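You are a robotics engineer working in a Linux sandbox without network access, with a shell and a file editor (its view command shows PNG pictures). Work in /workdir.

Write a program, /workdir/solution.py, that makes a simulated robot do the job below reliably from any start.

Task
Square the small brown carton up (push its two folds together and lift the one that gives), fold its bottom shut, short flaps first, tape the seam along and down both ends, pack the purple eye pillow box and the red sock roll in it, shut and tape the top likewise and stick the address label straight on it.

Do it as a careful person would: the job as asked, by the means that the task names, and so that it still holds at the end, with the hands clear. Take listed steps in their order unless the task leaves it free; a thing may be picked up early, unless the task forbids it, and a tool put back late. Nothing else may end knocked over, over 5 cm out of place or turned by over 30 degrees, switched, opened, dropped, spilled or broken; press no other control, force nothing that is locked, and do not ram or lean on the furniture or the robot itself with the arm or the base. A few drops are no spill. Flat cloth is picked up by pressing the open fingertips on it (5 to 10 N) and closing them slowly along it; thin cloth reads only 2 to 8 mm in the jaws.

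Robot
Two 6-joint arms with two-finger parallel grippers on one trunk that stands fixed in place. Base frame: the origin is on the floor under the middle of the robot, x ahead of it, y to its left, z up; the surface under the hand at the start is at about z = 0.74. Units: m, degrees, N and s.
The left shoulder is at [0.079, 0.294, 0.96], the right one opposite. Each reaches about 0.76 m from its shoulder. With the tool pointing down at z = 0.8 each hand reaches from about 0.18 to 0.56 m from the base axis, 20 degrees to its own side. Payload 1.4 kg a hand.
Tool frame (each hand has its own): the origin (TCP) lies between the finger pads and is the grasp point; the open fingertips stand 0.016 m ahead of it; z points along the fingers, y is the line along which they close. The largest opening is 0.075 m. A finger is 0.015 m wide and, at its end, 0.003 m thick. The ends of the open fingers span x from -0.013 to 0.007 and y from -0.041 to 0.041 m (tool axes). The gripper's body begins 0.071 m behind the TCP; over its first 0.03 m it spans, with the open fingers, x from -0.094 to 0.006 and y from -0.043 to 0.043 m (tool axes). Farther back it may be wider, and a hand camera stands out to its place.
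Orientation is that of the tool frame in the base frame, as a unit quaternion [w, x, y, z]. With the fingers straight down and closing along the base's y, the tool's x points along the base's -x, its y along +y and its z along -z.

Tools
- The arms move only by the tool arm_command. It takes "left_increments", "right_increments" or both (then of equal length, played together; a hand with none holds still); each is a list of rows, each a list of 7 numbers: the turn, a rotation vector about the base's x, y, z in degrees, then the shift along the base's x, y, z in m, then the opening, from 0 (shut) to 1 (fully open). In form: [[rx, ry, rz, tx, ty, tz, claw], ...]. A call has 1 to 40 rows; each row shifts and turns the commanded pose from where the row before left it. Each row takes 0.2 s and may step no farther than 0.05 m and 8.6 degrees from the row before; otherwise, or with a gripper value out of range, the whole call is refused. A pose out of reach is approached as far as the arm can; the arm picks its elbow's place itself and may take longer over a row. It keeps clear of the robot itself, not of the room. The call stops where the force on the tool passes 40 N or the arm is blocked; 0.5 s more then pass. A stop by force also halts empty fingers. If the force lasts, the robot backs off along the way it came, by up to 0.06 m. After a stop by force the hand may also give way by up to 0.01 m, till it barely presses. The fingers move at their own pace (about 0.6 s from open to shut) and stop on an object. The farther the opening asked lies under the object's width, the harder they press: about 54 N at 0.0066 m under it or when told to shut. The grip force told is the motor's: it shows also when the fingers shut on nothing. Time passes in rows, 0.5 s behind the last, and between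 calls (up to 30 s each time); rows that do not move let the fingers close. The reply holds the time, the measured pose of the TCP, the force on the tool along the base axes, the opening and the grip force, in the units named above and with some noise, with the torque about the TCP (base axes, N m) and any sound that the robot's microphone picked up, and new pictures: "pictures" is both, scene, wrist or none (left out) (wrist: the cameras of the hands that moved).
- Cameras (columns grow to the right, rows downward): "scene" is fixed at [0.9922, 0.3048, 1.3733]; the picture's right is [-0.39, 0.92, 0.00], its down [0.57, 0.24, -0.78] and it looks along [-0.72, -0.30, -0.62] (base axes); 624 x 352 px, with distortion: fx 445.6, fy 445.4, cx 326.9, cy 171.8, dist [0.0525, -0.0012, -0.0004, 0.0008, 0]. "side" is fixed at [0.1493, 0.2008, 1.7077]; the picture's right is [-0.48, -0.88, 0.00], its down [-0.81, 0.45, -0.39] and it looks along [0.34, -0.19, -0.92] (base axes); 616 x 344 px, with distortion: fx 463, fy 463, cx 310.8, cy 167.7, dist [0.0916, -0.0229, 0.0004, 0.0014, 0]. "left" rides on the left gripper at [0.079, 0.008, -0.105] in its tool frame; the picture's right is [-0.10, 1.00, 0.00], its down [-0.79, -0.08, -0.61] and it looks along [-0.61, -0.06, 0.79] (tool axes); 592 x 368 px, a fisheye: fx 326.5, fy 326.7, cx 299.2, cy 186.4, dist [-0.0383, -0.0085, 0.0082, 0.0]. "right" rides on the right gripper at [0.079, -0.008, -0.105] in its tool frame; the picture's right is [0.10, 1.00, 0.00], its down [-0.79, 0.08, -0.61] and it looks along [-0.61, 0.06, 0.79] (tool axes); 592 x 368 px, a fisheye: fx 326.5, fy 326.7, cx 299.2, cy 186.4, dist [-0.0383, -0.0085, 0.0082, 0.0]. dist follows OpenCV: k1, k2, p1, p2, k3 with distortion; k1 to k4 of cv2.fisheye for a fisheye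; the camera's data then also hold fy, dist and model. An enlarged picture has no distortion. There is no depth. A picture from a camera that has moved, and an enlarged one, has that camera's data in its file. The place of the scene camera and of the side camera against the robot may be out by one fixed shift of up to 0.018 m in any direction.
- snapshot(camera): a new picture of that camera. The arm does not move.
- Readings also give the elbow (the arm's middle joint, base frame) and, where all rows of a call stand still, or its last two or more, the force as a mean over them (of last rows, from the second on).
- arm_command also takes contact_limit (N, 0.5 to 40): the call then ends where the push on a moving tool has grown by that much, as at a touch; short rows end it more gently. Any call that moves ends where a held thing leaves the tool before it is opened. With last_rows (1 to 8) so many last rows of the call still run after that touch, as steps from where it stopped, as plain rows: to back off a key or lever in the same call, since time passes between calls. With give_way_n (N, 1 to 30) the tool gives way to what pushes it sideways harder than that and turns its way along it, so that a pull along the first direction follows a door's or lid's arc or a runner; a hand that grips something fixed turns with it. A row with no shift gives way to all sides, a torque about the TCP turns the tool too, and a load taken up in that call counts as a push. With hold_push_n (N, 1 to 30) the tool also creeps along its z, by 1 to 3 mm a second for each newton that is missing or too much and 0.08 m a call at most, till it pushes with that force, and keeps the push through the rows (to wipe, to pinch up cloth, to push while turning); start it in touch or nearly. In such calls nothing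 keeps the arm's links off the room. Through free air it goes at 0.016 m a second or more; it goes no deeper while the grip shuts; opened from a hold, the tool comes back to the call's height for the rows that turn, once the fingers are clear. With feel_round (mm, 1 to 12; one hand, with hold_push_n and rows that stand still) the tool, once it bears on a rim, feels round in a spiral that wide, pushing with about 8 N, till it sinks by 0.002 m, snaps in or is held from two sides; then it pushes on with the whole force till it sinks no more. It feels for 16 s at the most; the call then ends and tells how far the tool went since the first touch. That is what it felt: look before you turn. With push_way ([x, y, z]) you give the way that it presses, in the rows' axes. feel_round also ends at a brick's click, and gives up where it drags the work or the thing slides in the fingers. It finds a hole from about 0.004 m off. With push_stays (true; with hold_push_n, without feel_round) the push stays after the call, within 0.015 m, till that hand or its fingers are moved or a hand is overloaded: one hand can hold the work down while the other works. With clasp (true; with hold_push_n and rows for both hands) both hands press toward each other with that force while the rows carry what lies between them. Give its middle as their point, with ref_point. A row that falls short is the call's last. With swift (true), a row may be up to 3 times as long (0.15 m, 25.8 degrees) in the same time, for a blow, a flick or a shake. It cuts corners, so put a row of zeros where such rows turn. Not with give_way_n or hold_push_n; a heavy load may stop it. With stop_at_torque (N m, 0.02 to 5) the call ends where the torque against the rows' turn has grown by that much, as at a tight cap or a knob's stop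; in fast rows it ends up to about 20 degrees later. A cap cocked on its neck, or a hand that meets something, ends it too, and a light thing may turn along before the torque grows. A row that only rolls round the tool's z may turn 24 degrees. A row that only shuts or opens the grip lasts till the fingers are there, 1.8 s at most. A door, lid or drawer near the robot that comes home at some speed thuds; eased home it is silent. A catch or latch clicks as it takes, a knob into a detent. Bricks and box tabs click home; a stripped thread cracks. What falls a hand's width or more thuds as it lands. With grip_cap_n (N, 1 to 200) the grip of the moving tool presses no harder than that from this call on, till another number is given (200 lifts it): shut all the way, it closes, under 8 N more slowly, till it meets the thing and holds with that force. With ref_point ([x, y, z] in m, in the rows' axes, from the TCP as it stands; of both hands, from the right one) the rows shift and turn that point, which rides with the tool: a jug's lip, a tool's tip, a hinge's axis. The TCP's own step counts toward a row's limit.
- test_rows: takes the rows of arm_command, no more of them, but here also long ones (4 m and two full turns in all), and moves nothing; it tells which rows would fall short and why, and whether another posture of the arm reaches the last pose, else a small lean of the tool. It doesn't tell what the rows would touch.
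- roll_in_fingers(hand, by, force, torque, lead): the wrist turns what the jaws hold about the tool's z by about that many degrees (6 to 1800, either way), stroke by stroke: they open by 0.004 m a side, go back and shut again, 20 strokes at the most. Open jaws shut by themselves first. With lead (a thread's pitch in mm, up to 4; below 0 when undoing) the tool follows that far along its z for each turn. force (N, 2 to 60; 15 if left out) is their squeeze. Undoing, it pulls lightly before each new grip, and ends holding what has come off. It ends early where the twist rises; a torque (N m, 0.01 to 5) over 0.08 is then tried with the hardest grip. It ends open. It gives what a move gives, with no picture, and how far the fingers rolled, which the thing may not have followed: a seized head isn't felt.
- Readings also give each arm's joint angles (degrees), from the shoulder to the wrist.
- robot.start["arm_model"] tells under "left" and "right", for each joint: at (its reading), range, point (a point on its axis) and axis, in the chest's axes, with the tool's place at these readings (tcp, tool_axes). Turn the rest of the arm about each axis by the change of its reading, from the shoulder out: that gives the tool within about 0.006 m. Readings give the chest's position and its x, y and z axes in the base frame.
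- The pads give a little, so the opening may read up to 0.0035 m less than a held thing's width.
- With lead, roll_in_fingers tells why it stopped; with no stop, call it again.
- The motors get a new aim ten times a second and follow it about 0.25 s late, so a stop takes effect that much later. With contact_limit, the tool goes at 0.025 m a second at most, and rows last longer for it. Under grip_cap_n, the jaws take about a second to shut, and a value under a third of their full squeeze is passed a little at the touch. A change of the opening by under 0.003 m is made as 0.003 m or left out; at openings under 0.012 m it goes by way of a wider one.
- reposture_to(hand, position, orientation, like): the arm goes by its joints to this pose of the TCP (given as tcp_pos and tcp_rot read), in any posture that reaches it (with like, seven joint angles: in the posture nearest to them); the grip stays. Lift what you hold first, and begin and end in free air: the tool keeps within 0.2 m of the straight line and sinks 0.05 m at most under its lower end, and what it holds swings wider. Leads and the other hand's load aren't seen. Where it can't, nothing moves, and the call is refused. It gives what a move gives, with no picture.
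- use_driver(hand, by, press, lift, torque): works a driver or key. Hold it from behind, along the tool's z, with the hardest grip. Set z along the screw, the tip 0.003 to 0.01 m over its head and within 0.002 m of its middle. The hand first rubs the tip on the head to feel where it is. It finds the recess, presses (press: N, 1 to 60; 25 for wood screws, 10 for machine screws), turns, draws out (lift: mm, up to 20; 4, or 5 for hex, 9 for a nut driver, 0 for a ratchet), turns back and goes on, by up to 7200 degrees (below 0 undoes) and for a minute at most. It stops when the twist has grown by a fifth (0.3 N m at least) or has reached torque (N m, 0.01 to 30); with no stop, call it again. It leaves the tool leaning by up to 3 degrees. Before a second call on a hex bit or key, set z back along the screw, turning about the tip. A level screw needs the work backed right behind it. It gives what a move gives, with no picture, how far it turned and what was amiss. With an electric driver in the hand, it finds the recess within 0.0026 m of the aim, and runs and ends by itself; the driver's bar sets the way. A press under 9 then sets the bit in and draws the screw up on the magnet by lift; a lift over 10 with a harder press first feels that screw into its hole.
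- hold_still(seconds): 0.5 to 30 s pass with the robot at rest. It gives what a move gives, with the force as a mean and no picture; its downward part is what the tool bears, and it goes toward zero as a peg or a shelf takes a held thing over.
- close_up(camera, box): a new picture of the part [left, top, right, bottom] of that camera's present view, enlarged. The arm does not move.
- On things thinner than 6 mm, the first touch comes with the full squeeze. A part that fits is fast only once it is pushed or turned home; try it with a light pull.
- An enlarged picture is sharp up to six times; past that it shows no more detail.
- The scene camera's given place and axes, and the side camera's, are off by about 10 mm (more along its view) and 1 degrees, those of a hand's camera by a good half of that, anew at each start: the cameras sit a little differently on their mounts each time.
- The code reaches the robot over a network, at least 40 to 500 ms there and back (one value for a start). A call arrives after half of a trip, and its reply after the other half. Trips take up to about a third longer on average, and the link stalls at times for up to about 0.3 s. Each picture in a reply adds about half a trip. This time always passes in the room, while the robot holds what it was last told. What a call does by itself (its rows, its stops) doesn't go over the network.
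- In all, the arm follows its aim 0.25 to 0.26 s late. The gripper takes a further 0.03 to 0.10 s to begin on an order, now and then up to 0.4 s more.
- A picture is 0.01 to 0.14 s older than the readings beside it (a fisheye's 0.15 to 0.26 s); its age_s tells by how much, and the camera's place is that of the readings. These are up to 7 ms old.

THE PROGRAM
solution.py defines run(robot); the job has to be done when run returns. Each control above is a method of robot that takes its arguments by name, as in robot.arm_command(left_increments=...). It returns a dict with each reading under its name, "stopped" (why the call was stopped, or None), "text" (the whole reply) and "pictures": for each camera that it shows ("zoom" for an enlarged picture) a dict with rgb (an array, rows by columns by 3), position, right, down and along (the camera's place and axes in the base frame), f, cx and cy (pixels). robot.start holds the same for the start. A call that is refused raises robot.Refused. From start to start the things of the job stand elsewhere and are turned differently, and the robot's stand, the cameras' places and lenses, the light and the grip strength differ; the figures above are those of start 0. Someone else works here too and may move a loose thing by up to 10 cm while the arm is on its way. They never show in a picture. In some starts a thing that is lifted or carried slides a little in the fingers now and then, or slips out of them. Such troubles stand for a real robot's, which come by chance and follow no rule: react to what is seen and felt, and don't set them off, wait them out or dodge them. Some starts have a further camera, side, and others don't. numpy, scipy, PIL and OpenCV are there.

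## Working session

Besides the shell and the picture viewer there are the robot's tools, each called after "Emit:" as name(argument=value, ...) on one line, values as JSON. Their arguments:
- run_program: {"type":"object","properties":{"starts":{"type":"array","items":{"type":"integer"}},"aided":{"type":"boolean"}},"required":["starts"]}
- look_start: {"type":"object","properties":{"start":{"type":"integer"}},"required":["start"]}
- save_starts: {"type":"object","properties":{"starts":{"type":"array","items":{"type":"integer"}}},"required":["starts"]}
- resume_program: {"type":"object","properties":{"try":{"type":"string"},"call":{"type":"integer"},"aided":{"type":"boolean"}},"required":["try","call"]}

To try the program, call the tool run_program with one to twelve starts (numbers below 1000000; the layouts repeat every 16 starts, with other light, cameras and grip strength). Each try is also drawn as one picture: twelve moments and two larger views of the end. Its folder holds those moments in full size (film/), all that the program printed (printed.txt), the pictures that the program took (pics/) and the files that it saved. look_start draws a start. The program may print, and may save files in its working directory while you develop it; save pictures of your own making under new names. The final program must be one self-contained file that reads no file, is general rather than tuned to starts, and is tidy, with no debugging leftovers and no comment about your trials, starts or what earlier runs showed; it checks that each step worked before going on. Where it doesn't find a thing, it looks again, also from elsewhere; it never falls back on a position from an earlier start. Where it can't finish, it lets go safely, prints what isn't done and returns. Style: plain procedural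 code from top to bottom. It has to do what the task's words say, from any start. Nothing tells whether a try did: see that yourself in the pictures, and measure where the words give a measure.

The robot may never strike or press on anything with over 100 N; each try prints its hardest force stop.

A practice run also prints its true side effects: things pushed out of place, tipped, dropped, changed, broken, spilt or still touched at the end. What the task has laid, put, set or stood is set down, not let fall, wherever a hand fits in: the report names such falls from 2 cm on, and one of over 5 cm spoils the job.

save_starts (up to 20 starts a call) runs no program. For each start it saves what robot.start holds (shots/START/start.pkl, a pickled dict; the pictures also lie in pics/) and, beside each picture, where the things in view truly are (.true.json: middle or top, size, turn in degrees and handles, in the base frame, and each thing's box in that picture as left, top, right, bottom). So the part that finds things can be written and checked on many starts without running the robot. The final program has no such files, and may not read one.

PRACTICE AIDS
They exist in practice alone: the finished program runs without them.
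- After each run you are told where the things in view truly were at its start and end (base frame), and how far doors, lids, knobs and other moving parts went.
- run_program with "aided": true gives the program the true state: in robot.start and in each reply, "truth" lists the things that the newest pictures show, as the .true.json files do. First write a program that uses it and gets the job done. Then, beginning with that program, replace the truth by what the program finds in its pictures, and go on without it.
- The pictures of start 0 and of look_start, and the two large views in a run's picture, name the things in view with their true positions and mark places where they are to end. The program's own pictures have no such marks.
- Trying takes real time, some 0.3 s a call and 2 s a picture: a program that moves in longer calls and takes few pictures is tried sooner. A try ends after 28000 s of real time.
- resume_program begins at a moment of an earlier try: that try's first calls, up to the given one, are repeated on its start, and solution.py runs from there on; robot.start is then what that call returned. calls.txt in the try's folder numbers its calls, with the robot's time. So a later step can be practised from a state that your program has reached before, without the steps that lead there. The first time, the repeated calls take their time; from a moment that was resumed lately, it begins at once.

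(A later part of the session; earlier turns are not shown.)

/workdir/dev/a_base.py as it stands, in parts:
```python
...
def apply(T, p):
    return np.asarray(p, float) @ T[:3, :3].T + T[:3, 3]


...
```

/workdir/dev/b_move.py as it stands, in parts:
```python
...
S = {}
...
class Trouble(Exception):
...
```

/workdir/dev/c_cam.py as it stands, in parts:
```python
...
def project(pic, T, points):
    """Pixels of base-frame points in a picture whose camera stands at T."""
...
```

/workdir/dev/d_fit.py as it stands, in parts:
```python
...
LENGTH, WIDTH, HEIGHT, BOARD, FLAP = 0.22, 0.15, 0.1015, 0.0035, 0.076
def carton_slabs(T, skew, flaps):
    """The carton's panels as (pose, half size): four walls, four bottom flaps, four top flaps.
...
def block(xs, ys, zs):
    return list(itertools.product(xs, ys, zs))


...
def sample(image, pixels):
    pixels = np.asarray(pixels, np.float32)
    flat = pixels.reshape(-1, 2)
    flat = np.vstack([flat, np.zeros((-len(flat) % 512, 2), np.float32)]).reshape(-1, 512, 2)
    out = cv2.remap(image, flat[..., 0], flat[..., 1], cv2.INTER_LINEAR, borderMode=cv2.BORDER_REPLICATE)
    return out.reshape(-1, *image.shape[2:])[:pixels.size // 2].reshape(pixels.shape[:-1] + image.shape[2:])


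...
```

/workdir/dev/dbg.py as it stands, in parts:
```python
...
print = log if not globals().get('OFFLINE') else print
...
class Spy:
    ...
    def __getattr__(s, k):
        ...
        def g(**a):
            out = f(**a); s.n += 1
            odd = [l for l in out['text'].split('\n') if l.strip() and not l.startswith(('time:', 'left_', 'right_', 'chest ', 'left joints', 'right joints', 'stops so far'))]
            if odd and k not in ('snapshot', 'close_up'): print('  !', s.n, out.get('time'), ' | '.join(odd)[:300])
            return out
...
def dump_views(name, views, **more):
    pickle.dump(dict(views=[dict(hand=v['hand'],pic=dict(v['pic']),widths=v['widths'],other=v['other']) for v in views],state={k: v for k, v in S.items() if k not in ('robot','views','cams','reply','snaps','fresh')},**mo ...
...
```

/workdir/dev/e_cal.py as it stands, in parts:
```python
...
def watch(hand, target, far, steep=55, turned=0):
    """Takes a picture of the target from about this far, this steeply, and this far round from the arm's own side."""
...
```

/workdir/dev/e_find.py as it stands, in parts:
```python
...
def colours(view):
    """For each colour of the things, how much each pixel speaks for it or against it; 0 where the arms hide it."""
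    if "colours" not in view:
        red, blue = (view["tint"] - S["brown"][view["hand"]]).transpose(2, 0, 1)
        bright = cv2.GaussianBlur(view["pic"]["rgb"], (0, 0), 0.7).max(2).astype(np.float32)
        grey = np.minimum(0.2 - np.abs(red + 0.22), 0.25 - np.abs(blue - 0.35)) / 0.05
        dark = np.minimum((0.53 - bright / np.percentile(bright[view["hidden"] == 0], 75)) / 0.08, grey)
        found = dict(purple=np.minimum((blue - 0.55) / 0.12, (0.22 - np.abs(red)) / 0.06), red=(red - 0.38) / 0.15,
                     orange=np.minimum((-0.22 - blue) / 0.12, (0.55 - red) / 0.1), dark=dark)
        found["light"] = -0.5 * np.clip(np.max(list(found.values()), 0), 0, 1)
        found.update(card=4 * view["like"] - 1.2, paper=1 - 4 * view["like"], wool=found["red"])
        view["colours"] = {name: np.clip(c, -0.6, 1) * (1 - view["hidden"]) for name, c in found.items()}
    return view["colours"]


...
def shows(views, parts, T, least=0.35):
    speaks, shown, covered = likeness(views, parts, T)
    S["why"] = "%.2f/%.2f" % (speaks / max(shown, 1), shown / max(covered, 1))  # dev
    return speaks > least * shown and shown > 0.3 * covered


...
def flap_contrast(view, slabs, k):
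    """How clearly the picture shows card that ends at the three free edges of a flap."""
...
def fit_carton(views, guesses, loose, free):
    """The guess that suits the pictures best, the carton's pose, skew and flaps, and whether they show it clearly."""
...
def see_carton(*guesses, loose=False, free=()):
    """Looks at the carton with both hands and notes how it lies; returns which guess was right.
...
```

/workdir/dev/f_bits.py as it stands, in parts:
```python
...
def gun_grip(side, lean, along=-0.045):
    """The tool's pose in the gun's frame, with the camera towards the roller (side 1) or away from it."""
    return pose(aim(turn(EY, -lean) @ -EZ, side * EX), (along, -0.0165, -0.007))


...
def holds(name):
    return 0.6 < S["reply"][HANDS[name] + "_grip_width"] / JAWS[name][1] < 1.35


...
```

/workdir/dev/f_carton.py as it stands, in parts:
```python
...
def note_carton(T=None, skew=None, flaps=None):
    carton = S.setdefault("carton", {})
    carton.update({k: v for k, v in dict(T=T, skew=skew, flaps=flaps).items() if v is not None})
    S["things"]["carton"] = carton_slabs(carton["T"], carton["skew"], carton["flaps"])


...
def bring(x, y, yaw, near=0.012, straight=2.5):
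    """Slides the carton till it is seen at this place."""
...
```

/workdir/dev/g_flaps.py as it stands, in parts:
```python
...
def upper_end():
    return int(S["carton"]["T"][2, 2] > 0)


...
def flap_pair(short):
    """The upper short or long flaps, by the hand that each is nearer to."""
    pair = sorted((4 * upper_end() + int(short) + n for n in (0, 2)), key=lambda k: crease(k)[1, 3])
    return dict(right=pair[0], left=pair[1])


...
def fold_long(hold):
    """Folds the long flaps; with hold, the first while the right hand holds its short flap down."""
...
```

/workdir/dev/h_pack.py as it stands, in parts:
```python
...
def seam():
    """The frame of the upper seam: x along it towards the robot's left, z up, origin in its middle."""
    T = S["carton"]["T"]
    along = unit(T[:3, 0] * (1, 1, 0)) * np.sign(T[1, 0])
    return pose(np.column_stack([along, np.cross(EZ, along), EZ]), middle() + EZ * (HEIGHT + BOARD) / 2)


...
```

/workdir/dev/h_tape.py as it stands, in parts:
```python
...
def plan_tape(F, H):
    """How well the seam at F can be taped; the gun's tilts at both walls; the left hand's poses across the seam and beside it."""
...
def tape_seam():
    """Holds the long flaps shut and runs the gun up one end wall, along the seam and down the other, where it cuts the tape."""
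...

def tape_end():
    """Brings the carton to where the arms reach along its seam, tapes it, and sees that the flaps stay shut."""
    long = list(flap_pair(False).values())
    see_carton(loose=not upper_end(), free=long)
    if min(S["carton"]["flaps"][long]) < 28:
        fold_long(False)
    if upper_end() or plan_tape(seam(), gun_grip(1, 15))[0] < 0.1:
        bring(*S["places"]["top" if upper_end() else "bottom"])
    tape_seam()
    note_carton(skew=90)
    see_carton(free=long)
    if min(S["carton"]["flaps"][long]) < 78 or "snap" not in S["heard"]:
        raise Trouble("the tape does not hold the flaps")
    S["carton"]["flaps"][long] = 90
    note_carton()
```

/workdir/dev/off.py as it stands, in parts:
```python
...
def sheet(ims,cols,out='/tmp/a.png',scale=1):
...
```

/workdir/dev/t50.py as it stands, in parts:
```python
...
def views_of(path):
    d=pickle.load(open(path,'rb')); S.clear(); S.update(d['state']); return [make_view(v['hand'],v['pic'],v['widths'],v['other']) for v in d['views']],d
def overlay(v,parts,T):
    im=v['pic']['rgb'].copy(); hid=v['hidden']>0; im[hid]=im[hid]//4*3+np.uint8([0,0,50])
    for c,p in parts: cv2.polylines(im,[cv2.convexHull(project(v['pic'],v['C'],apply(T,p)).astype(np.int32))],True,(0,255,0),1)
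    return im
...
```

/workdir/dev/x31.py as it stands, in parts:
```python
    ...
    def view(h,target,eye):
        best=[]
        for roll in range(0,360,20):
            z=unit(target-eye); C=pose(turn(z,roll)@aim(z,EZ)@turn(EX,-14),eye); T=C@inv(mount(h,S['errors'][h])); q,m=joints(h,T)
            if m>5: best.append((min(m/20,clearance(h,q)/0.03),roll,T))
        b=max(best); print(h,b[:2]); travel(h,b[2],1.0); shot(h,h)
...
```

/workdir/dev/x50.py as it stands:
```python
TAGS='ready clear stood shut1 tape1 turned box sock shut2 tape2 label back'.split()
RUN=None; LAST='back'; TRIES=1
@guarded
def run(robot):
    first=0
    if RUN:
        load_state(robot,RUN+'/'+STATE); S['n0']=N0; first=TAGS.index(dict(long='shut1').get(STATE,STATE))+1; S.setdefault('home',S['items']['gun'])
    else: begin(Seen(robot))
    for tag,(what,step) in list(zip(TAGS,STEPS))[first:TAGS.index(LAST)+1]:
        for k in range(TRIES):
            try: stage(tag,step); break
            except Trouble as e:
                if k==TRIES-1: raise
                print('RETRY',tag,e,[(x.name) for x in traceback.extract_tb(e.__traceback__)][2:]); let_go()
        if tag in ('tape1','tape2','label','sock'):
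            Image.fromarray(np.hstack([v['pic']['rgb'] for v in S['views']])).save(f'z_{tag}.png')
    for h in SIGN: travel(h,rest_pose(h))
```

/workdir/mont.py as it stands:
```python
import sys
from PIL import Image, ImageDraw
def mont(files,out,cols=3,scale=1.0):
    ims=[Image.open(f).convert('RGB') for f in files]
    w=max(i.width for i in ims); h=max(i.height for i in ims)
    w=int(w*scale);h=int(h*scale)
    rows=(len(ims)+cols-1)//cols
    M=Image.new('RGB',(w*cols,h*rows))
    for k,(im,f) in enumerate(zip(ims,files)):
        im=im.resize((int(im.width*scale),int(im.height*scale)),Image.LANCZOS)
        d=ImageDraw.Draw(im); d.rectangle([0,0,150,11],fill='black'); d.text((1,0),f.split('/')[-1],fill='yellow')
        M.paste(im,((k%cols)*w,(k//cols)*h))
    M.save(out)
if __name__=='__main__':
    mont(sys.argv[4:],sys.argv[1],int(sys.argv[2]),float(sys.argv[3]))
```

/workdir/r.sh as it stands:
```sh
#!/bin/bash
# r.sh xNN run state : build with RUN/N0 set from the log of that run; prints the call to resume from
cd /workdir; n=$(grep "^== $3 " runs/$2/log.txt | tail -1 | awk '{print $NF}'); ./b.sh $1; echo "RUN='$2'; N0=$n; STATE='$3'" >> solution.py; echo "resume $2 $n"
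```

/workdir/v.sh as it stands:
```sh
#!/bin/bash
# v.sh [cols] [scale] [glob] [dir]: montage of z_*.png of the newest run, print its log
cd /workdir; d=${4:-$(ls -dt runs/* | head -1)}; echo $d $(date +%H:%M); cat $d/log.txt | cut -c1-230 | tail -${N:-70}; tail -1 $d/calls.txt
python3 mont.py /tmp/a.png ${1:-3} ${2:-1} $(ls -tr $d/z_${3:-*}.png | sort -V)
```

```bash
cd /workdir; cat dev/t50.py dev/t55.py; cat dev/off.py; cat dev/e_cal.py
```

```text
import sys; sys.path.insert(0,'/workdir/dev')
from off import *
def views_of(path):
    d=pickle.load(open(path,'rb')); S.clear(); S.update(d['state']); return [make_view(v['hand'],v['pic'],v['widths'],v['other']) for v in d['views']],d
def overlay(v,parts,T):
    im=v['pic']['rgb'].copy(); hid=v['hidden']>0; im[hid]=im[hid]//4*3+np.uint8([0,0,50])
    for c,p in parts: cv2.polylines(im,[cv2.convexHull(project(v['pic'],v['C'],apply(T,p)).astype(np.int32))],True,(0,255,0),1)
    return im
if __name__=='__main__':
    ims=[]
    for f in ('079_start34/v_hgun','078_start34/v_hgun'):
        (v,),d=views_of(f'/workdir/runs/{f}.pkl'); ims.append(overlay(v,SHAPES['gun'],S['items']['gun']))
    Image.fromarray(np.hstack(ims)).save('/tmp/a.png')
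from t50 import *
import off
for f,free in (('078_start33/v_c06',(1,3)),('078_start33/v_c07',(0,2)),('078_start34/v_c06',()),('078_start34/v_c07',(1,3)),('078_start34/v_c08',(0,2)),('078_start35/v_c07',(1,3)),('078_start35/v_c08',(0,2)),('080_start34/v_c10',(0,2)),('078_start35/v_c06',()),('078_start33/v_c04',())):
    views,d=views_of(f'/workdir/runs/{f}.pkl'); c=S['carton']; tr=d['true']; E=gauge()@tr['T']; mid=lambda T,sk:np.mean([b[0][:3,3] for b in carton_slabs(T,sk,np.zeros(8))[:4]],0); s=f[9:]
    for inner in (False,True):
        off.INNER=inner; t=time.time()
        b,(T,sk,fl),cl=fit_carton(views,[shifted(c['T'],(0.01,-0.01,0))],True,free)
        s+=f" | {((mid(T,sk)-mid(E,tr['skew']))[:2]*1000).round()} {heading(T)-heading(E):.1f} sk {sk-tr['skew']:.0f} {(fl-tr['flaps'])[list(free)].round()} {cl:.2f}"
    print(s,round(time.time()-t,1))
import glob,pickle,sys,os,json
OFFLINE=True
for _f in sorted(glob.glob('/workdir/dev/[a-i]_*.py'))+['/workdir/dev/dbg.py']: exec(compile(open(_f).read(),_f,'exec'))
def load(f): return pickle.load(open(f,'rb'))
def sheet(ims,cols,out='/tmp/a.png',scale=1):
    ims=[cv2.resize(i,None,fx=scale,fy=scale) if scale!=1 else i for i in ims]
    h=max(i.shape[0] for i in ims); w=max(i.shape[1] for i in ims)
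    M=np.zeros((h*((len(ims)+cols-1)//cols),w*cols,3),np.uint8)
    for k,i in enumerate(ims):
        if i.ndim==2: i=np.dstack([i]*3)
        M[(k//cols)*h:(k//cols)*h+i.shape[0],(k%cols)*w:(k%cols)*w+i.shape[1]]=i
    cv2.imwrite(out,M[...,::-1])


# ---------------------------------------------------------------- pictures, and what the arms truly do

USUAL = np.r_[0, 0.8, 0, 0, 0, 0, 0, -1, np.zeros(10)]
SPREAD = np.r_[1.5, 1.5, 1.5, 3.5, 2, 2, 0.5, 0.4, 0.5, 10, 6, 6, 0.5, 0.5, 0.5, 5, 5, 15]
FINGERTIPS = np.array([(0.0054, -0.0397, 0.0142), (0.0054, 0.0397, 0.0142)])


def mount(hand, errors):
    """The hand camera's pose in the tool frame."""
    s = SIGN[hand]
    u, _, v = np.linalg.svd([[-0.0975 * s, -0.7868, -0.6094], [0.9952, -0.0773 * s, -0.0593 * s], [0, -0.6122, 0.7907]])
    return pose(u @ v, (0.079, 0.0078 * s, -0.105)) @ pose(rot(np.radians(errors[12:15])), errors[15:] / 1000)


def box_corners(slab):
    return apply(slab[0], np.array([(x, y, z) for x in (-1, 1) for y in (-1, 1) for z in (-1, 1)]) * slab[1])


def make_view(hand, pic, widths, other):
    """A hand camera's picture with its true pose, how much each pixel looks like card, and what the arms hide."""
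    rgb = pic["rgb"]
    q = joints_for(hand, camera_pose(pic) @ inv(mount(hand, np.zeros(18))))[0]
    T = true_links(hand, q)[-1]
    C = T @ mount(hand, S["errors"][hand])
    smooth = cv2.GaussianBlur(rgb, (0, 0), 1)
    view = dict(widths=widths, other=other, hand=hand, pic=pic, q=q, T=T, C=C, tint=tint(smooth), tone=np.log(rgb.astype(np.float32) + 25))
    parts = [apply(T, p) for p in gripper_parts(widths[hand])[:5]]
    parts += [apply(other[6], p) for p in gripper_parts(widths[OTHER[hand]])]
    parts += [box_corners((other[3] @ pose(np.eye(3), (0.04, 0, 0.02)), vec(0.075, 0.04, 0.06))),
              box_corners((other[2] @ pose(np.eye(3), (0.12, 0, 0.05)), vec(0.16, 0.04, 0.045)))]
    view["arms"] = hull_mask(pic, C, parts)
    view["hidden"] = grow(view["arms"], 20).astype(np.float32)
    if hand in S["brown"]:
        rate_card(view)
    return view


def rate_card(view):
    off = (view["tint"] - S["brown"][view["hand"]]) / (0.085, 0.13)
    view["like"] = np.exp(-0.5 * (off ** 2).sum(2)).astype(np.float32)
    grey = (view["like"] < 0.1) & (off[..., 0] > -5.5) & (off[..., 0] < 0) & (view["pic"]["rgb"].max(2) < 125)
    slack = 8 if S["errors"][view["hand"]][15:].any() else 22
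    view["hidden"] = grow(grow(view["arms"], slack) & grey | (cv2.erode(view["arms"], np.ones((2 * slack, 2 * slack))) > 0), 3).astype(np.float32)


def look(hand):
    pic = S["robot"].snapshot(camera=hand)["pictures"][hand]
    other = true_links(OTHER[hand], read_joints(S["reply"], OTHER[hand]))
    return make_view(hand, pic, {h: S["reply"][h + "_grip_width"] for h in SIGN}, other)


def watch(hand, target, far, steep=55, turned=0):
    """Takes a picture of the target from about this far, this steeply, and this far round from the arm's own side."""
    toward = math.degrees(math.atan2(target[1] - 0.3 * SIGN[hand], target[0] - 0.06))
    claw, S["claw"][hand] = S["claw"][hand], 1.0
    options = []
    for d, rise, swing, roll in itertools.product((0, -0.04, 0.04), (0, -10, 10), (0, -20, 20, -40, 40), (0, -25, 25)):
        ahead = turn(EZ, toward + turned + swing) @ EX
        z = turn(np.cross(EZ, ahead), steep + rise) @ ahead
        C = pose(turn(z, roll) @ aim(z, np.cross(EZ, ahead)) @ turn(EX, -13), np.asarray(target) - (far + d) * z)
        options.append((abs(d) * 4 + abs(rise) / 60 + abs(swing) / 100 + abs(roll) / 150, C @ inv(mount(hand, S["errors"][hand]))))
    best = (-1, None)
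    for cost, T in sorted(options, key=lambda o: o[0]):
        q, margin = joints(hand, T)
        if min(1, (margin - 4) / 10) - cost > best[0]:
            rating = min(1, (margin - 4) / 10, (clearance(hand, q) - 0.015) / 0.025)
            best = max(best, (rating - cost if rating > 0 else -1, T), key=lambda b: b[0])
    S["claw"][hand] = claw
    if best[1] is None:
        raise Trouble(f"the {hand} hand finds no place to look from")
    travel(hand, best[1], 1.0)
    return look(hand)


def level_map(view, image, z, cell=0.004):
    """The picture laid on a level plane, on a grid that starts at (0.1, -0.8); and where it shows anything."""
    x, y = np.meshgrid(np.arange(0.1, 0.9, cell), np.arange(-0.8, 0.8, cell), indexing="ij")
    points = np.stack([x, y, np.full_like(x, z)], -1)
    at = project(view["pic"], view["C"], points)
    shown = (at > 1).all(2) & (at < np.array(image.shape[1::-1]) - 2).all(2) & (sample(view["hidden"], at) < 0.5)
    return sample(image.astype(np.float32), at), shown


def best_rectangle(score, size, yaws, rim=0.03, cell=0.004):
    """Middle and turn of the rectangle that has the most score within and the least round it."""
    n = int((math.hypot(*size) / 2 + rim) / cell) + 1
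    x, y = np.meshgrid(*[np.arange(-n, n + 1) * cell] * 2, indexing="ij")
    best = (-np.inf,)
    for yaw in yaws:
        c, s = math.cos(math.radians(yaw)), math.sin(math.radians(yaw))
        out = np.maximum(np.abs(c * x + s * y) - size[0] / 2, np.abs(c * y - s * x) - size[1] / 2)
        kernel = ((out < 0) * 2.0 - (out < rim)) / (out < 0).sum()
        total = cv2.filter2D(score.astype(np.float32), -1, kernel.astype(np.float32), borderType=cv2.BORDER_CONSTANT)
        i, j = np.unravel_index(total.argmax(), total.shape)
        best = max(best, (total[i, j], 0.1 + i * cell, -0.8 + j * cell, yaw))
    return best


def flat_pose(x, y, yaw):
    """The frame of the flat carton whose outline has its middle at x, y."""
    R = turn(EZ, yaw) @ np.column_stack([EY, EZ, EX])
    return pose(R, vec(x, y, TABLE + BOARD + WIDTH / 2) + R[:, 0] * WIDTH / 2)


def green_of(view):
    t = view["tint"]
    return (t[..., 0] < S["brown"].get(view["hand"], (0.3,))[0] - 0.55) & (t[..., 1] < 0.05) & (view["pic"]["rgb"][..., 1] > 35)


def find_flat_carton(views):
    """Learns the card's colour from what lies on the green mat, and finds the flat carton roughly."""
    total, count = 0, 0
    for view in views:
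        green, shown = level_map(view, green_of(view), TABLE)
        green = cv2.morphologyEx(((green > 0.5) & shown).astype(np.uint8), cv2.MORPH_OPEN, np.ones((2, 2)))
        green[:25], green[160:], green[:, :110], green[:, 300:] = 0, 0, 0, 0
        if green.sum() < 300:
            continue
        within = cv2.fillConvexPoly(np.zeros_like(green), cv2.convexHull(cv2.findNonZero(green)), 1) > 0
        colour = level_map(view, view["tint"], TABLE)[0][within & shown & ~grow(green, 3)]
        S["brown"][view["hand"]] = np.median(colour[colour[:, 0] - colour[:, 1] > np.median(colour[:, 0] - colour[:, 1]) - 0.05], 0)
        rate_card(view)
        like, shown = level_map(view, view["like"] * (view["like"] > 0.4), TABLE + 0.01)
        total = total + np.where(grow(within, 16), like - 0.3, -0.1) * shown
        count = count + shown
    if len(S["brown"]) < 2:
        return None
    found = best_rectangle(total / np.maximum(count, 1), (HEIGHT + 2 * FLAP, LENGTH + WIDTH), range(-45, 46, 3))
    return found[1:] if found[0] > 0.25 else None


def find_mat(views):
    """The middle of the green mat that the work is done on."""
    total, count = 0, 0
    for view in views:
        green, shown = level_map(view, green_of(view), TABLE)
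        shown &= level_map(view, view["like"], TABLE)[0] < 0.3
        total, count = total + (green - 0.4) * shown, count + shown
    return vec(*best_rectangle(total / np.maximum(count, 1), (0.32, 0.44), [0], 0.02)[1:3])


def see_fingertips(hand, views):
    """The open fingertips' pixels, from the mean of pictures with changing backgrounds."""
    mean = np.mean([v["pic"]["rgb"][..., :2].mean(2) for v in views], 0).astype(np.float32)
    tips = []
    for u, v in project(views[0]["pic"], mount(hand, np.zeros(18)), FINGERTIPS).astype(int):
        window = mean[v - 55:v + 65, u - 55:u + 55]
        limit = (np.percentile(window[-25:], 15) + np.median(window[:55])) / 2
        dark = (cv2.resize(window, None, fx=4, fy=4, interpolation=cv2.INTER_CUBIC) < limit).astype(np.uint8)
        _, labels, boxes, _ = cv2.connectedComponentsWithStats(cv2.morphologyEx(dark, cv2.MORPH_OPEN, np.ones((5, 5))))
        k = np.bincount(labels[-1][labels[-1] > 0]).argmax()
        top = boxes[k, 1]
        tips.append((u - 55.5 + (np.flatnonzero(labels[top + 6] == k).mean() + 0.5) / 4, v - 55.5 + top / 4))
    return np.array(tips)


def camera_on(view, slabs, reaches):
    """Where the camera must be for the slabs to lie on the picture, and how firmly that is known."""
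    def camera(x):
        return view["C"] @ pose(rot(x[:3]), x[3:])
    x, share = fit_edges([view], lambda x: (slabs, [camera(x)]), np.zeros(6), [0.06] * 3 + [0.015] * 3, reaches)
    C = camera(x)
    edges = find_edges(view, C, slabs, 3)
    if share < 0.5:
        return None
    edges = {k: v[(edges["weight"] > 0) & (np.abs(edges["offset"]) < 1.5)] for k, v in edges.items()}
    r = edge_misses(view, C, slabs, edges)
    J = np.column_stack([(edge_misses(view, C @ pose(rot(d[:3]), d[3:]), slabs, edges) - r) / 1e-5 for d in np.eye(6) * 1e-5])
    doubt = np.linalg.inv(J.T @ J / 8 + np.eye(6)) + np.diag([0.002] * 3 + [0.0007] * 3) ** 2
    return C, np.linalg.cholesky(np.linalg.inv(doubt)).T


def solve_errors(views, tips, place, doubt=(0.03, 0.03, 5)):
    """Fits both arms' errors and the flat carton's place to the cameras' poses against the carton."""
    views = [v for v in views if v.get("against")]

    def misses(x):
        errors = {"left": USUAL + x[:18] * SPREAD, "right": USUAL + x[18:36] * SPREAD}
        carton = flat_pose(*(place + x[36:] * doubt))
        out = [x]
        for v in views:
            e = errors[v["hand"]]
            E = inv(carton @ v["against"][0]) @ true_links(v["hand"], v["q"], e)[-1] @ mount(v["hand"], e)
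            r = v["against"][1] @ np.r_[unrot(E[:3, :3]), E[:3, 3]]
            out.append(r / (1 + r @ r / 30) ** 0.25)
        for h, (pic, pixels) in tips.items():
            out.append((project(pic, mount(h, errors[h]), FINGERTIPS) - pixels).ravel() / 0.7)
        return np.concatenate(out)
    x = least_squares(misses, np.zeros(39), ftol=1e-4).x
    S["errors"] = {"left": USUAL + x[:18] * SPREAD, "right": USUAL + x[18:36] * SPREAD}
    S["goal"] = {h: true_links(h, joints_for(h, S["told"][h])[0] - S["lead"][h] - STICK * S["drag"][h])[-1] for h in SIGN}
    return place + x[36:] * doubt


def viewpoints(hand, target, count, chance):
    """Tool poses in widely differing postures whose camera has the target in the upper middle of its picture."""
    found = []
    while len(found) < 60:
        q = chance.uniform((-15, -25, 35, 0, 35, -105), (70, 65, 150, 82, 145, 105))
        T = links(hand, q)[-1]
        d = apply(inv(T @ mount(hand, np.zeros(18))), target)
        far = np.linalg.norm(d)
        if (0.29 < far < 0.42 and abs(d[0]) < 0.2 * far and -0.33 * far < d[1] < -0.12 * far and d[2] > 0
                and T[2, 3] > 0.88 and SIGN[hand] * T[1, 3] > -0.12 and clearance(hand, q) > 0.04):
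            found.append(q)
    chosen = [joints(hand, S["goal"][hand])[0]]
    for _ in range(count):
        chosen.append(max(found, key=lambda q: min(np.linalg.norm((q - c) * (1, 1, 1, 1, 1, 0.4)) for c in chosen)))
    order = [chosen.pop(0)]
    while chosen:
        order.append(chosen.pop(int(np.argmin([np.abs((q - order[-1]) * (1, 1, 1, 1, 1, 0.6)).max() for q in chosen]))))
    return order[1:]


def rest_pose(hand):
    return links(hand, vec(-25, -25, 125, 55, 90, 0))[-1]


def calibrate(given=None):
    """Looks at the flat carton from many postures to learn each arm's errors; returns the carton's place."""
    S["things"]["leaflet"] = [(pose(turn(EY, 18), (0.645, 0.02, 0.87)), vec(0.04, 0.35, 0.15))]
    S["things"]["clutter"] = [(pose(np.eye(3), (0.5, 0, TABLE)), vec(0.3, 0.8, 0.08))]
    views = []
    for hand, q in (("left", (25, -20, 110, 70, 95, 25)), ("right", (25, -20, 110, 70, 95, 25))):
        travel(hand, links(hand, vec(*q))[-1], 1.0)
    views = [look(hand) for hand in SIGN]
    place = find_flat_carton(views)
    if place is None:
        raise Trouble("the flat carton is not to be seen")
    place, doubt = np.array(place), (0.03, 0.03, 5)
    if given is not None:
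        place, doubt = np.array(given), (0.0003, 0.0003, 0.3)
    chance, tips = np.random.default_rng(1), {}

    def measure(view, reaches):
        carton = flat_pose(*place)
        view["C"] = true_links(view["hand"], view["q"])[-1] @ mount(view["hand"], S["errors"][view["hand"]])
        seen = camera_on(view, carton_slabs(carton, 2, [0] * 8), reaches)
        view["against"] = seen and (inv(carton) @ seen[0], seen[1])

    for view in views:
        measure(view, (48, 36, 24, 16, 10, 6, 4, 3))
    for hand in SIGN:
        travel(OTHER[hand], rest_pose(OTHER[hand]))
        for k, q in enumerate(viewpoints(hand, vec(*place[:2], TABLE), 7, chance)):
            if k in (0, 2, 4):
                place = solve_errors(views, tips, place, doubt)
            travel(hand, true_links(hand, q)[-1])
            views.append(look(hand))
            measure(views[-1], (40, 28, 16, 10, 6, 4, 3))
        own = [v for v in views if v["hand"] == hand]
        tips[hand] = own[0]["pic"], see_fingertips(hand, own)
    place = solve_errors(views, tips, place, doubt)
    for view in views:
        measure(view, (10, 6, 4, 3))
    place = solve_errors(views, tips, place, doubt)
    S["views"] = views
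    for view in views:
        view["C"] = true_links(view["hand"], view["q"])[-1] @ mount(view["hand"], S["errors"][view["hand"]])
    S["mat"] = find_mat(views)
    note_carton(flat_pose(*place), 2, np.zeros(8))
    if min(sum(bool(v["against"]) for v in views if v["hand"] == h) for h in SIGN) < 5:
        raise Trouble("the hands' cameras do not show the carton well enough")
    return place
```

```bash
cd /workdir/dev; cat > t56.py <<'E'
from t50 import *
ims=[]
for f in ('081_start34/v_c10','080_start34/v_c10'):
    views,d=views_of(f'/workdir/runs/{f}.pkl'); c=S['carton']; tr=d['true']
    print(f,c['flaps'],tr['flaps'].round())
    for v in views: ims.append(v['pic']['rgb'])
    T=c['T']; 
    for k in (0,2):
        fl=tr['flaps'].copy(); out=[]
        for a in range(30,94,6):
            fl[k]=a; sl=carton_slabs(T,90,fl); out.append([round(flap_contrast(v,sl,k)) for v in views])
        print(k,out)
sheet(ims,2)
E
python3 t56.py
```

```text
081_start34/v_c10 [51. 90. 87. 90.  0.  0.  0.  0.] [90. 90. 90. 90.  2.  1.  1. -0.]
0 [[-8, -17], [2, -14], [0, -12], [-2, -6], [-6, -5], [-15, 2], [-15, -6], [-11, -19], [5, -13], [12, -2], [28, 0]]
2 [[-15, -19], [-21, -20], [-23, -21], [3, -19], [-26, 33], [-25, -16], [-25, -10], [-23, 46], [-16, -15], [23, -1], [41, 18]]
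080_start34/v_c10 [90. 90. 90. 90.  0.  0.  0.  0.] [42. 89. 53. 89.  1.  1.  0. -0.]
0 [[-14, -13], [-11, 23], [35, 7], [42, -21], [29, -20], [1, -21], [-9, -21], [0, -19], [42, -19], [47, -20], [46, -20]]
2 [[-12, -16], [5, -13], [-2, -11], [-4, 65], [75, 54], [10, 18], [0, 75], [11, 6], [2, 4], [54, 3], [7, 3]]
```

View /tmp/a.png

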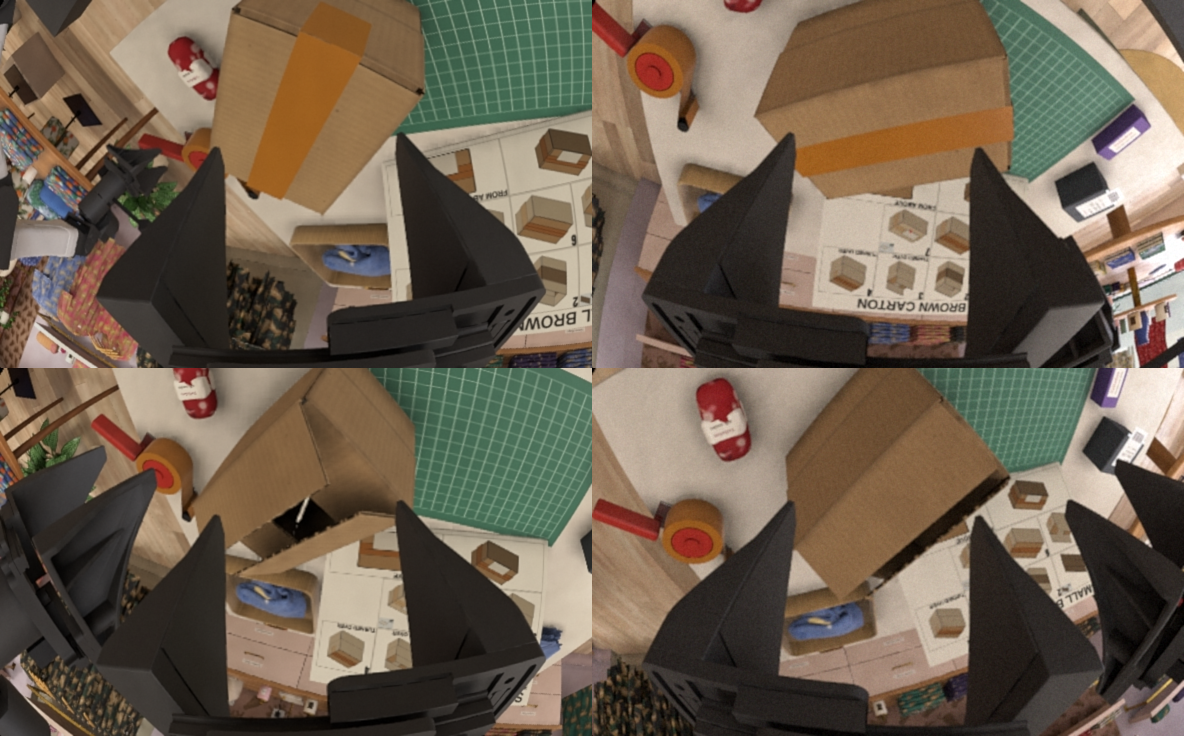

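```bash
cd /workdir/dev; cat > t56.py <<'E'
from t50 import *
ims=[]
for f in ('081_start34/v_c10','080_start34/v_c10'):
    views,d=views_of(f'/workdir/runs/{f}.pkl'); c=S['carton']; tr=d['true']
    c['flaps'][:4]=90; note_carton(skew=90)
    b,st,cl=fit_carton(views,[c['T']],False,()); print(cl,S['share'],S['why']); note_carton(*st)
    F=seam()
    for v in views:
        rel=v['tint']-S['brown'][v['hand']]
        for w in (0,0.015,0.03,0.05):
            at=project(v['pic'],v['C'],apply(F,[(s,w,0) for s in (-0.09,-0.03,0.03,0.09)])); print(v['hand'],w,sample(rel,at).round(2).tolist())
        ims.append(np.uint8(127+127*colours(v)['orange']))
sheet(ims,2,scale=0.7)
E
python3 t56.py
```

```text
0.5827338129496403 0.5827338129496403 0.58/0.92
left 0 [[0.20999999344348907, -0.5699999928474426], [0.2199999988079071, -0.6000000238418579], [0.2199999988079071, -0.5899999737739563], [0.2199999988079071, -0.5699999928474426]]
left 0.015 [[0.2199999988079071, -0.5799999833106995], [0.20999999344348907, -0.6100000143051147], [0.23000000417232513, -0.6299999952316284], [0.2199999988079071, -0.5799999833106995]]
left 0.03 [[-0.019999999552965164, -0.0], [-0.009999999776482582, -0.0], [-0.009999999776482582, -0.0], [-0.009999999776482582, -0.0]]
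left 0.05 [[-0.019999999552965164, 0.0], [-0.009999999776482582, -0.009999999776482582], [-0.009999999776482582, 0.009999999776482582], [-0.0, 0.009999999776482582]]
right 0 [[0.23999999463558197, -0.6600000262260437], [0.23999999463558197, -0.6100000143051147], [0.2199999988079071, -0.5400000214576721], [0.1899999976158142, -0.3199999928474426]]
right 0.015 [[0.1899999976158142, -0.4099999964237213], [0.2199999988079071, -0.5600000023841858], [0.23000000417232513, -0.5400000214576721], [0.1899999976158142, -0.27000001072883606]]
right 0.03 [[-0.07000000029802322, 0.20999999344348907], [0.0, 0.009999999776482582], [0.009999999776482582, 0.009999999776482582], [0.009999999776482582, 0.009999999776482582]]
right 0.05 [[0.0, 0.009999999776482582], [0.009999999776482582, 0.009999999776482582], [0.019999999552965164, 0.019999999552965164], [0.019999999552965164, -0.0]]
0.6666666666666666 0.6666666666666666 0.94/0.96
left 0 [[0.0, 0.019999999552965164], [-0.019999999552965164, 0.05000000074505806], [-0.029999999329447746, 0.05999999865889549], [0.019999999552965164, 0.009999999776482582]]
left 0.015 [[0.009999999776482582, -0.0], [0.019999999552965164, -0.009999999776482582], [0.019999999552965164, -0.009999999776482582], [0.009999999776482582, 0.009999999776482582]]
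left 0.03 [[0.0, -0.009999999776482582], [0.019999999552965164, -0.019999999552965164], [0.019999999552965164, -0.029999999329447746], [0.0, 0.05000000074505806]]
left 0.05 [[-0.0, 0.05000000074505806], [0.019999999552965164, -0.009999999776482582], [0.029999999329447746, -0.009999999776482582], [0.019999999552965164, -0.009999999776482582]]
right 0 [[0.029999999329447746, -0.009999999776482582], [0.029999999329447746, -0.019999999552965164], [0.03999999910593033, -0.009999999776482582], [0.029999999329447746, -0.019999999552965164]]
right 0.015 [[0.029999999329447746, -0.019999999552965164], [0.03999999910593033, 0.0], [0.029999999329447746, -0.009999999776482582], [0.029999999329447746, -0.009999999776482582]]
right 0.03 [[0.019999999552965164, -0.019999999552965164], [0.019999999552965164, -0.029999999329447746], [0.029999999329447746, -0.009999999776482582], [0.03999999910593033, 0.0]]
right 0.05 [[0.009999999776482582, -0.009999999776482582], [0.029999999329447746, -0.009999999776482582], [0.019999999552965164, -0.009999999776482582], [0.019999999552965164, -0.019999999552965164]]
```

View /tmp/a.png

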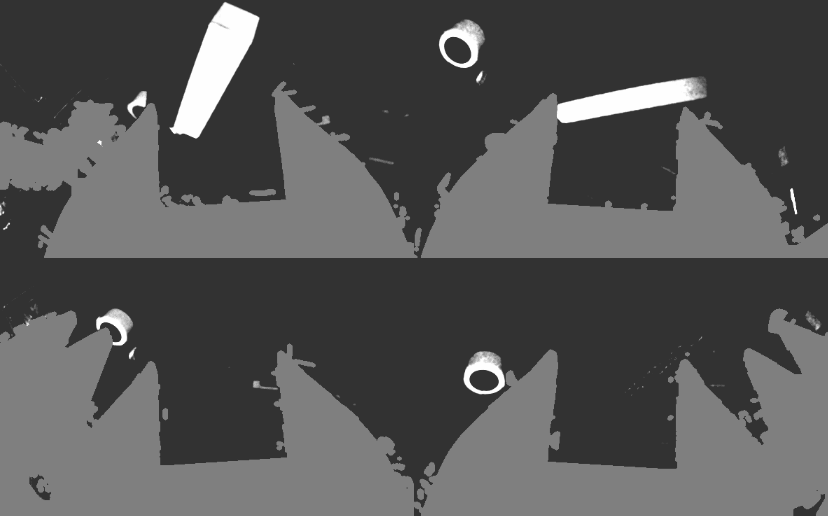

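```bash
cd /workdir/dev; python3 - <<'E'
import re
s=open('h_tape.py').read()
old=s[s.index('def tape_end():'):]
new='''def tape_lies():
    """Whether the hands' cameras show tape all along the seam and down both end walls."""
    F, end, across = seam(), LENGTH / 2 + BOARD, (-0.012, 0.012)
    far = watch("right", apply(F, (-end, 0, -0.02)), 0.28, 40, 70)
    patches = [(view, block((s - 0.03, s + 0.03), across, (0,))) for s in (-0.07, 0, 0.07) for view in S["views"]]
    patches += [(view, block((s,), across, (-0.008, -0.028))) for view, s in ((S["views"][0], end), (far, -end))]
    seen = [shows([view], [("orange", patch)], F, 0.15) for view, patch in patches]
    print("  tape seen", [(shows([view], [("orange", patch)], F), S["why"])[1] for view, patch in patches]); S["far"] = far["pic"]["rgb"]; dump_views("t%d" % upper_end(), S["views"] + [far])  # dev
    return all(any(seen[k:k + 2]) for k in (0, 2, 4)) and all(seen[6:])


def tape_end():
    """Brings the carton to where the arms reach along its seam, tapes it, and sees that the tape holds."""
    long = list(flap_pair(False).values())
    see_carton(loose=not upper_end(), free=long)
    if min(S["carton"]["flaps"][long]) < 28:
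        fold_long(False)
    if upper_end() or plan_tape(seam(), gun_grip(1, 15))[0] < 0.1:
        bring(*S["places"]["top" if upper_end() else "bottom"])
    tape_seam()
    note_carton(skew=90)
    see_carton()
    if not tape_lies():
        raise Trouble("the tape does not lie along the seam and down both ends")
'''
s=s.replace(old,new); open('h_tape.py','w').write(s)
s=open('e_find.py').read()
s=s.replace('found.update(card=4 * view["like"] - 1.2, paper','found.update(card=np.maximum(4 * view["like"] - 1.2, found["orange"]), paper')
open('e_find.py','w').write(s)
s=open('dbg.py').read()
s=s.replace("if odd and k not in ('snapshot', 'close_up')","odd = [l for l in odd if not re.match(r'heard: rip\\W*$', l.strip())]\n            if odd and k not in ('snapshot', 'close_up')")
open('dbg.py','w').write(s)
s=open('x50.py').read()
s=s.replace("Image.fromarray(np.hstack([v['pic']['rgb'] for v in S['views']]))","Image.fromarray(np.hstack([v['pic']['rgb'] for v in S['views']]+([S['far']] if 'tape' in tag else [])))")
open('x50.py','w').write(s)
E
cd ..; grep -h '!' runs/081_start34/log.txt | head -5; ./r.sh x50 078_start34 long
```

```text
  ! 37 441.5 heard: rip
  ! 39 443.4 heard: rip
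  ! 41 445.5 heard: rip
  ! 43 450.0 heard: rip
  ! 49 458.4 heard: rip
resume 078_start34 225
```

Emit:
resume_program(try="078_start34", call=225, aided=true)

```text
start 34: the program ran to its end; ended at 546 s after 97 calls; force stops 0; side effects: none; picture: runs/082_start34/film.png
truly, at the start (base frame, m): small brown carton middle [0.379, 0.129, 0.742], turned -89.0 degrees; purple eye pillow box middle [0.356, 0.342, 0.758], turned 92.0 degrees; small brown carton inside top [0.334, 0.128, 0.818], turned -89.0 degrees; red sock roll middle [0.371, -0.178, 0.76], turned -87.0 degrees; address label middle [0.499, 0.44, 0.815], turned -105.0 degrees; small brown carton back bottom flap middle [0.292, -0.022, 0.751], turned to 0.0 degrees (shut 90.0, open 0.0); small brown carton back wall middle [0.381, -0.021, 0.751], turned to 178.0 degrees (shut 90.0, open 0.0); small brown carton left bottom flap middle [0.294, 0.163, 0.748], turned to 0.0 degrees (shut 90.0, open 0.0); small brown carton front bottom flap middle [0.29, 0.128, 0.742], turned to 0.0 degrees (shut 90.0, open 0.0); small brown carton right wall middle [0.381, -0.056, 0.744], turned to 2.0 degrees (shut 90.0, open 0.0); small brown carton left wall middle [0.379, 0.164, 0.748], turned to 2.0 degrees (shut 90.0, open 0.0); label feeder middle [0.525, 0.433, 0.777], turned -105.0 degrees; small brown carton left top flap middle [0.464, 0.165, 0.748], turned to 0.0 degrees (shut 90.0, open 0.0); small brown carton back top flap middle [0.47, -0.02, 0.751], turned to 0.0 degrees (shut 90.0, open 0.0); small brown carton front top flap middle [0.468, 0.13, 0.742], turned to 0.0 degrees (shut 90.0, open 0.0)
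truly, at the end (base frame, m): small brown carton middle [0.372, -0.167, 0.866], turned -48.0 degrees; purple eye pillow box middle [0.356, 0.342, 0.758], turned 92.0 degrees; small brown carton inside top [0.429, -0.115, 0.911], turned -48.0 degrees; red sock roll middle [0.375, -0.325, 0.76], turned -88.0 degrees; address label middle [0.499, 0.44, 0.815], turned -105.0 degrees; small brown carton right bottom flap middle [0.478, -0.169, 0.913], turned to 90.1 degrees (shut 90.0, open 0.0); small brown carton right wall middle [0.504, -0.197, 0.866], turned to 90.3 degrees (shut 90.0, open 0.0); small brown carton left bottom flap middle [0.379, -0.06, 0.913], turned to 90.0 degrees (shut 90.0, open 0.0); small brown carton front bottom flap middle [0.4, -0.141, 0.917], turned to 90.3 degrees (shut 90.0, open 0.0); small brown carton left wall middle [0.353, -0.032, 0.866], turned to 90.3 degrees (shut 90.0, open 0.0); small brown carton back bottom flap middle [0.457, -0.088, 0.917], turned to 90.3 degrees (shut 90.0, open 0.0); small brown carton right top flap middle [0.504, -0.197, 0.782], turned to -0.0 degrees (shut 90.0, open 0.0); small brown carton back wall middle [0.485, -0.062, 0.866], turned to 89.7 degrees (shut 90.0, open 0.0); small brown carton front top flap middle [0.373, -0.166, 0.778], turned to 1.3 degrees (shut 90.0, open 0.0); small brown carton left top flap middle [0.354, -0.033, 0.782], turned to 1.2 degrees (shut 90.0, open 0.0); red tape gun middle [0.518, -0.476, 0.769], turned 50.0 degrees
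truly, parts that move: small brown carton back bottom flap turns from 90 (shut) to 0 (open) degrees: 0 at the start, 0 to 90.3 on the way, 90.3 at the end; small brown carton back wall turns from 90 (shut) to 0 (open) degrees: 178 at the start, 89.5 to 178 on the way, 89.7 at the end; small brown carton left bottom flap turns from 90 (shut) to 0 (open) degrees: 0 at the start, 0 to 90.2 on the way, 90 at the end; small brown carton front bottom flap turns from 90 (shut) to 0 (open) degrees: 0 at the start, 0 to 90.3 on the way, 90.3 at the end; small brown carton right wall turns from 90 (shut) to 0 (open) degrees: 2 at the start, 2 to 90.5 on the way, 90.3 at the end; small brown carton left wall turns from 90 (shut) to 0 (open) degrees: 2 at the start, 2 to 90.5 on the way, 90.3 at the end; small brown carton left top flap turns from 90 (shut) to 0 (open) degrees: 0 at the start, 0 to 1.3 on the way, 1.2 at the end; small brown carton back top flap turns from 90 (shut) to 0 (open) degrees: 0 at the start, 0 to 1.6 on the way, 1.2 at the end
```

```bash
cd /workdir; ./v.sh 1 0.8
```

```text
runs/082_start34 06:02
9 see t 392 mid [ 0.434 -0.111  0.867] hd 43.2 sk 90.9 sh 0.72 [39 90 45 90] | off [ 1 -1  0] 0.2 sk 90 [38 87 45 88]
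tape 0.61 -50 58 [0.61 1.01 1.04 0.72]
gun [ 0.535 -0.468] 51 0.66/0.98 off [ 5 -2  0] 0.9 tilt 0
took gun 0.79 0.0218
  slid [-0.5  -0.25  1.5 ]
[ 0.124 -0.056 58.    -4.     0.   ] roller [125.  -1. -55.] g 58 F [ 6.  0. -0.] C [ 4. -1. -0.] [90. 90. 90. 90.] slip [ 5. -4.  3.]
  ! 79 500.4 heard: snap
heard ['rip', 'rip', 'rip', 'rip', 'rip', 'rip', 'rip', 'rip', 'rip', 'rip', 'rip', 'rip', 'rip', 'rip', 'rip', 'rip', 'rip', 'rip', 'snap'] (0.124, np.float64(-0.056), 40)
10 see t 541 mid [ 0.433 -0.108  0.867] hd 45.4 sk 90.0 sh 0.62 [90 90 90 90] | off [0 0 0] 2.1 sk 90 [90 90 90 90]
  tape seen ['1.00/1.00', '1.00/1.00', '1.00/1.00', '1.00/1.00', '1.00/1.00', '0.83/1.00', '1.00/1.00', '-0.57/1.00']
TROUBLE the tape does not lie along the seam and down both ends [('stage', 2443), ('tape_end', 2146)]
322 545.9 s snapshotls: cannot access 'runs/082_start34/z_*.png': No such file or directory
Traceback (most recent call last):
  File "/workdir/mont.py", line 15, in <module>
    mont(sys.argv[4:],sys.argv[1],int(sys.argv[2]),float(sys.argv[3]))
    ~~~~^^^^^^^^^^^^^^^^^^^^^^^^^^^^^^^^^^^^^^^^^^^^^^^^^^^^^^^^^^^^^^
  File "/workdir/mont.py", line 5, in mont
    w=max(i.width for i in ims); h=max(i.height for i in ims)
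ValueError: max() iterable argument is empty
```

```bash
cd /workdir/dev; cat > t57.py <<'E'
from t50 import *
views,d=views_of(sys.argv[1]); F=seam(); end=LENGTH/2+BOARD
ims=[overlay(v,[(0,block((s,),(-0.012,0.012),(-0.008,-0.028))) for s in (-end,end)]+[(0,block((-0.1,0.1),(-0.012,0.012),(0,)))],F) for v in views]
sheet(ims,3,scale=0.9)
E
python3 t57.py ../runs/082_start34/v_t0.pkl
```

```text
(no output)
```

View /tmp/a.png

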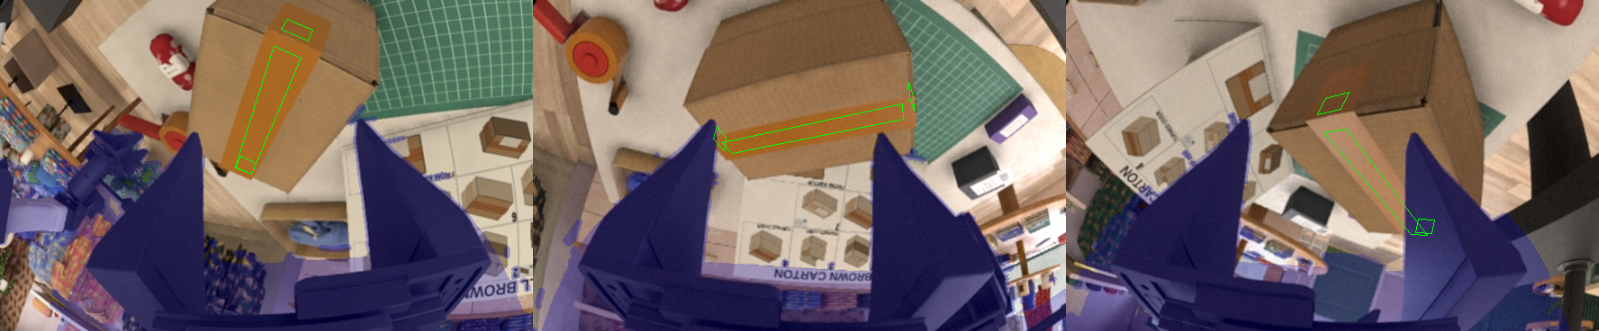

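```bash
cd /workdir/dev; cat > t58.py <<'E'
from t50 import *
views,d=views_of(sys.argv[1]); F=seam(); end=LENGTH/2+BOARD
v=views[2]; rel=v['tint']-S['brown'][v['hand']]
for w in (0,0.012,0.04,-0.04):
    at=project(v['pic'],v['C'],apply(F,[(-end,w,-0.012),(-end,w,-0.025),(-0.09,w,0),(-0.03,w,0),(0.03,w,0)])); print(w,np.round(sample(rel,at).astype(float),2).tolist())
ims=[]
for v in views:
    rel=v['tint']-S['brown'][v['hand']]; ims.append(np.uint8(np.clip(127+rel[...,0]*500,0,255)))
sheet(ims,3,scale=0.8)
E
python3 t58.py ../runs/082_start34/v_t0.pkl
```

```text
0 [[0.18, -0.11], [0.18, -0.13], [0.01, 0.1], [0.04, 0.06], [0.07, 0.02]]
0.012 [[0.18, -0.11], [0.17, -0.12], [0.02, 0.1], [0.04, 0.04], [-0.17, 0.33]]
0.04 [[0.06, -0.03], [0.09, -0.07], [0.01, -0.0], [-0.14, 0.31], [-0.18, 0.35]]
-0.04 [[0.06, -0.03], [0.07, -0.05], [0.02, 0.0], [0.01, 0.0], [0.01, -0.01]]
```

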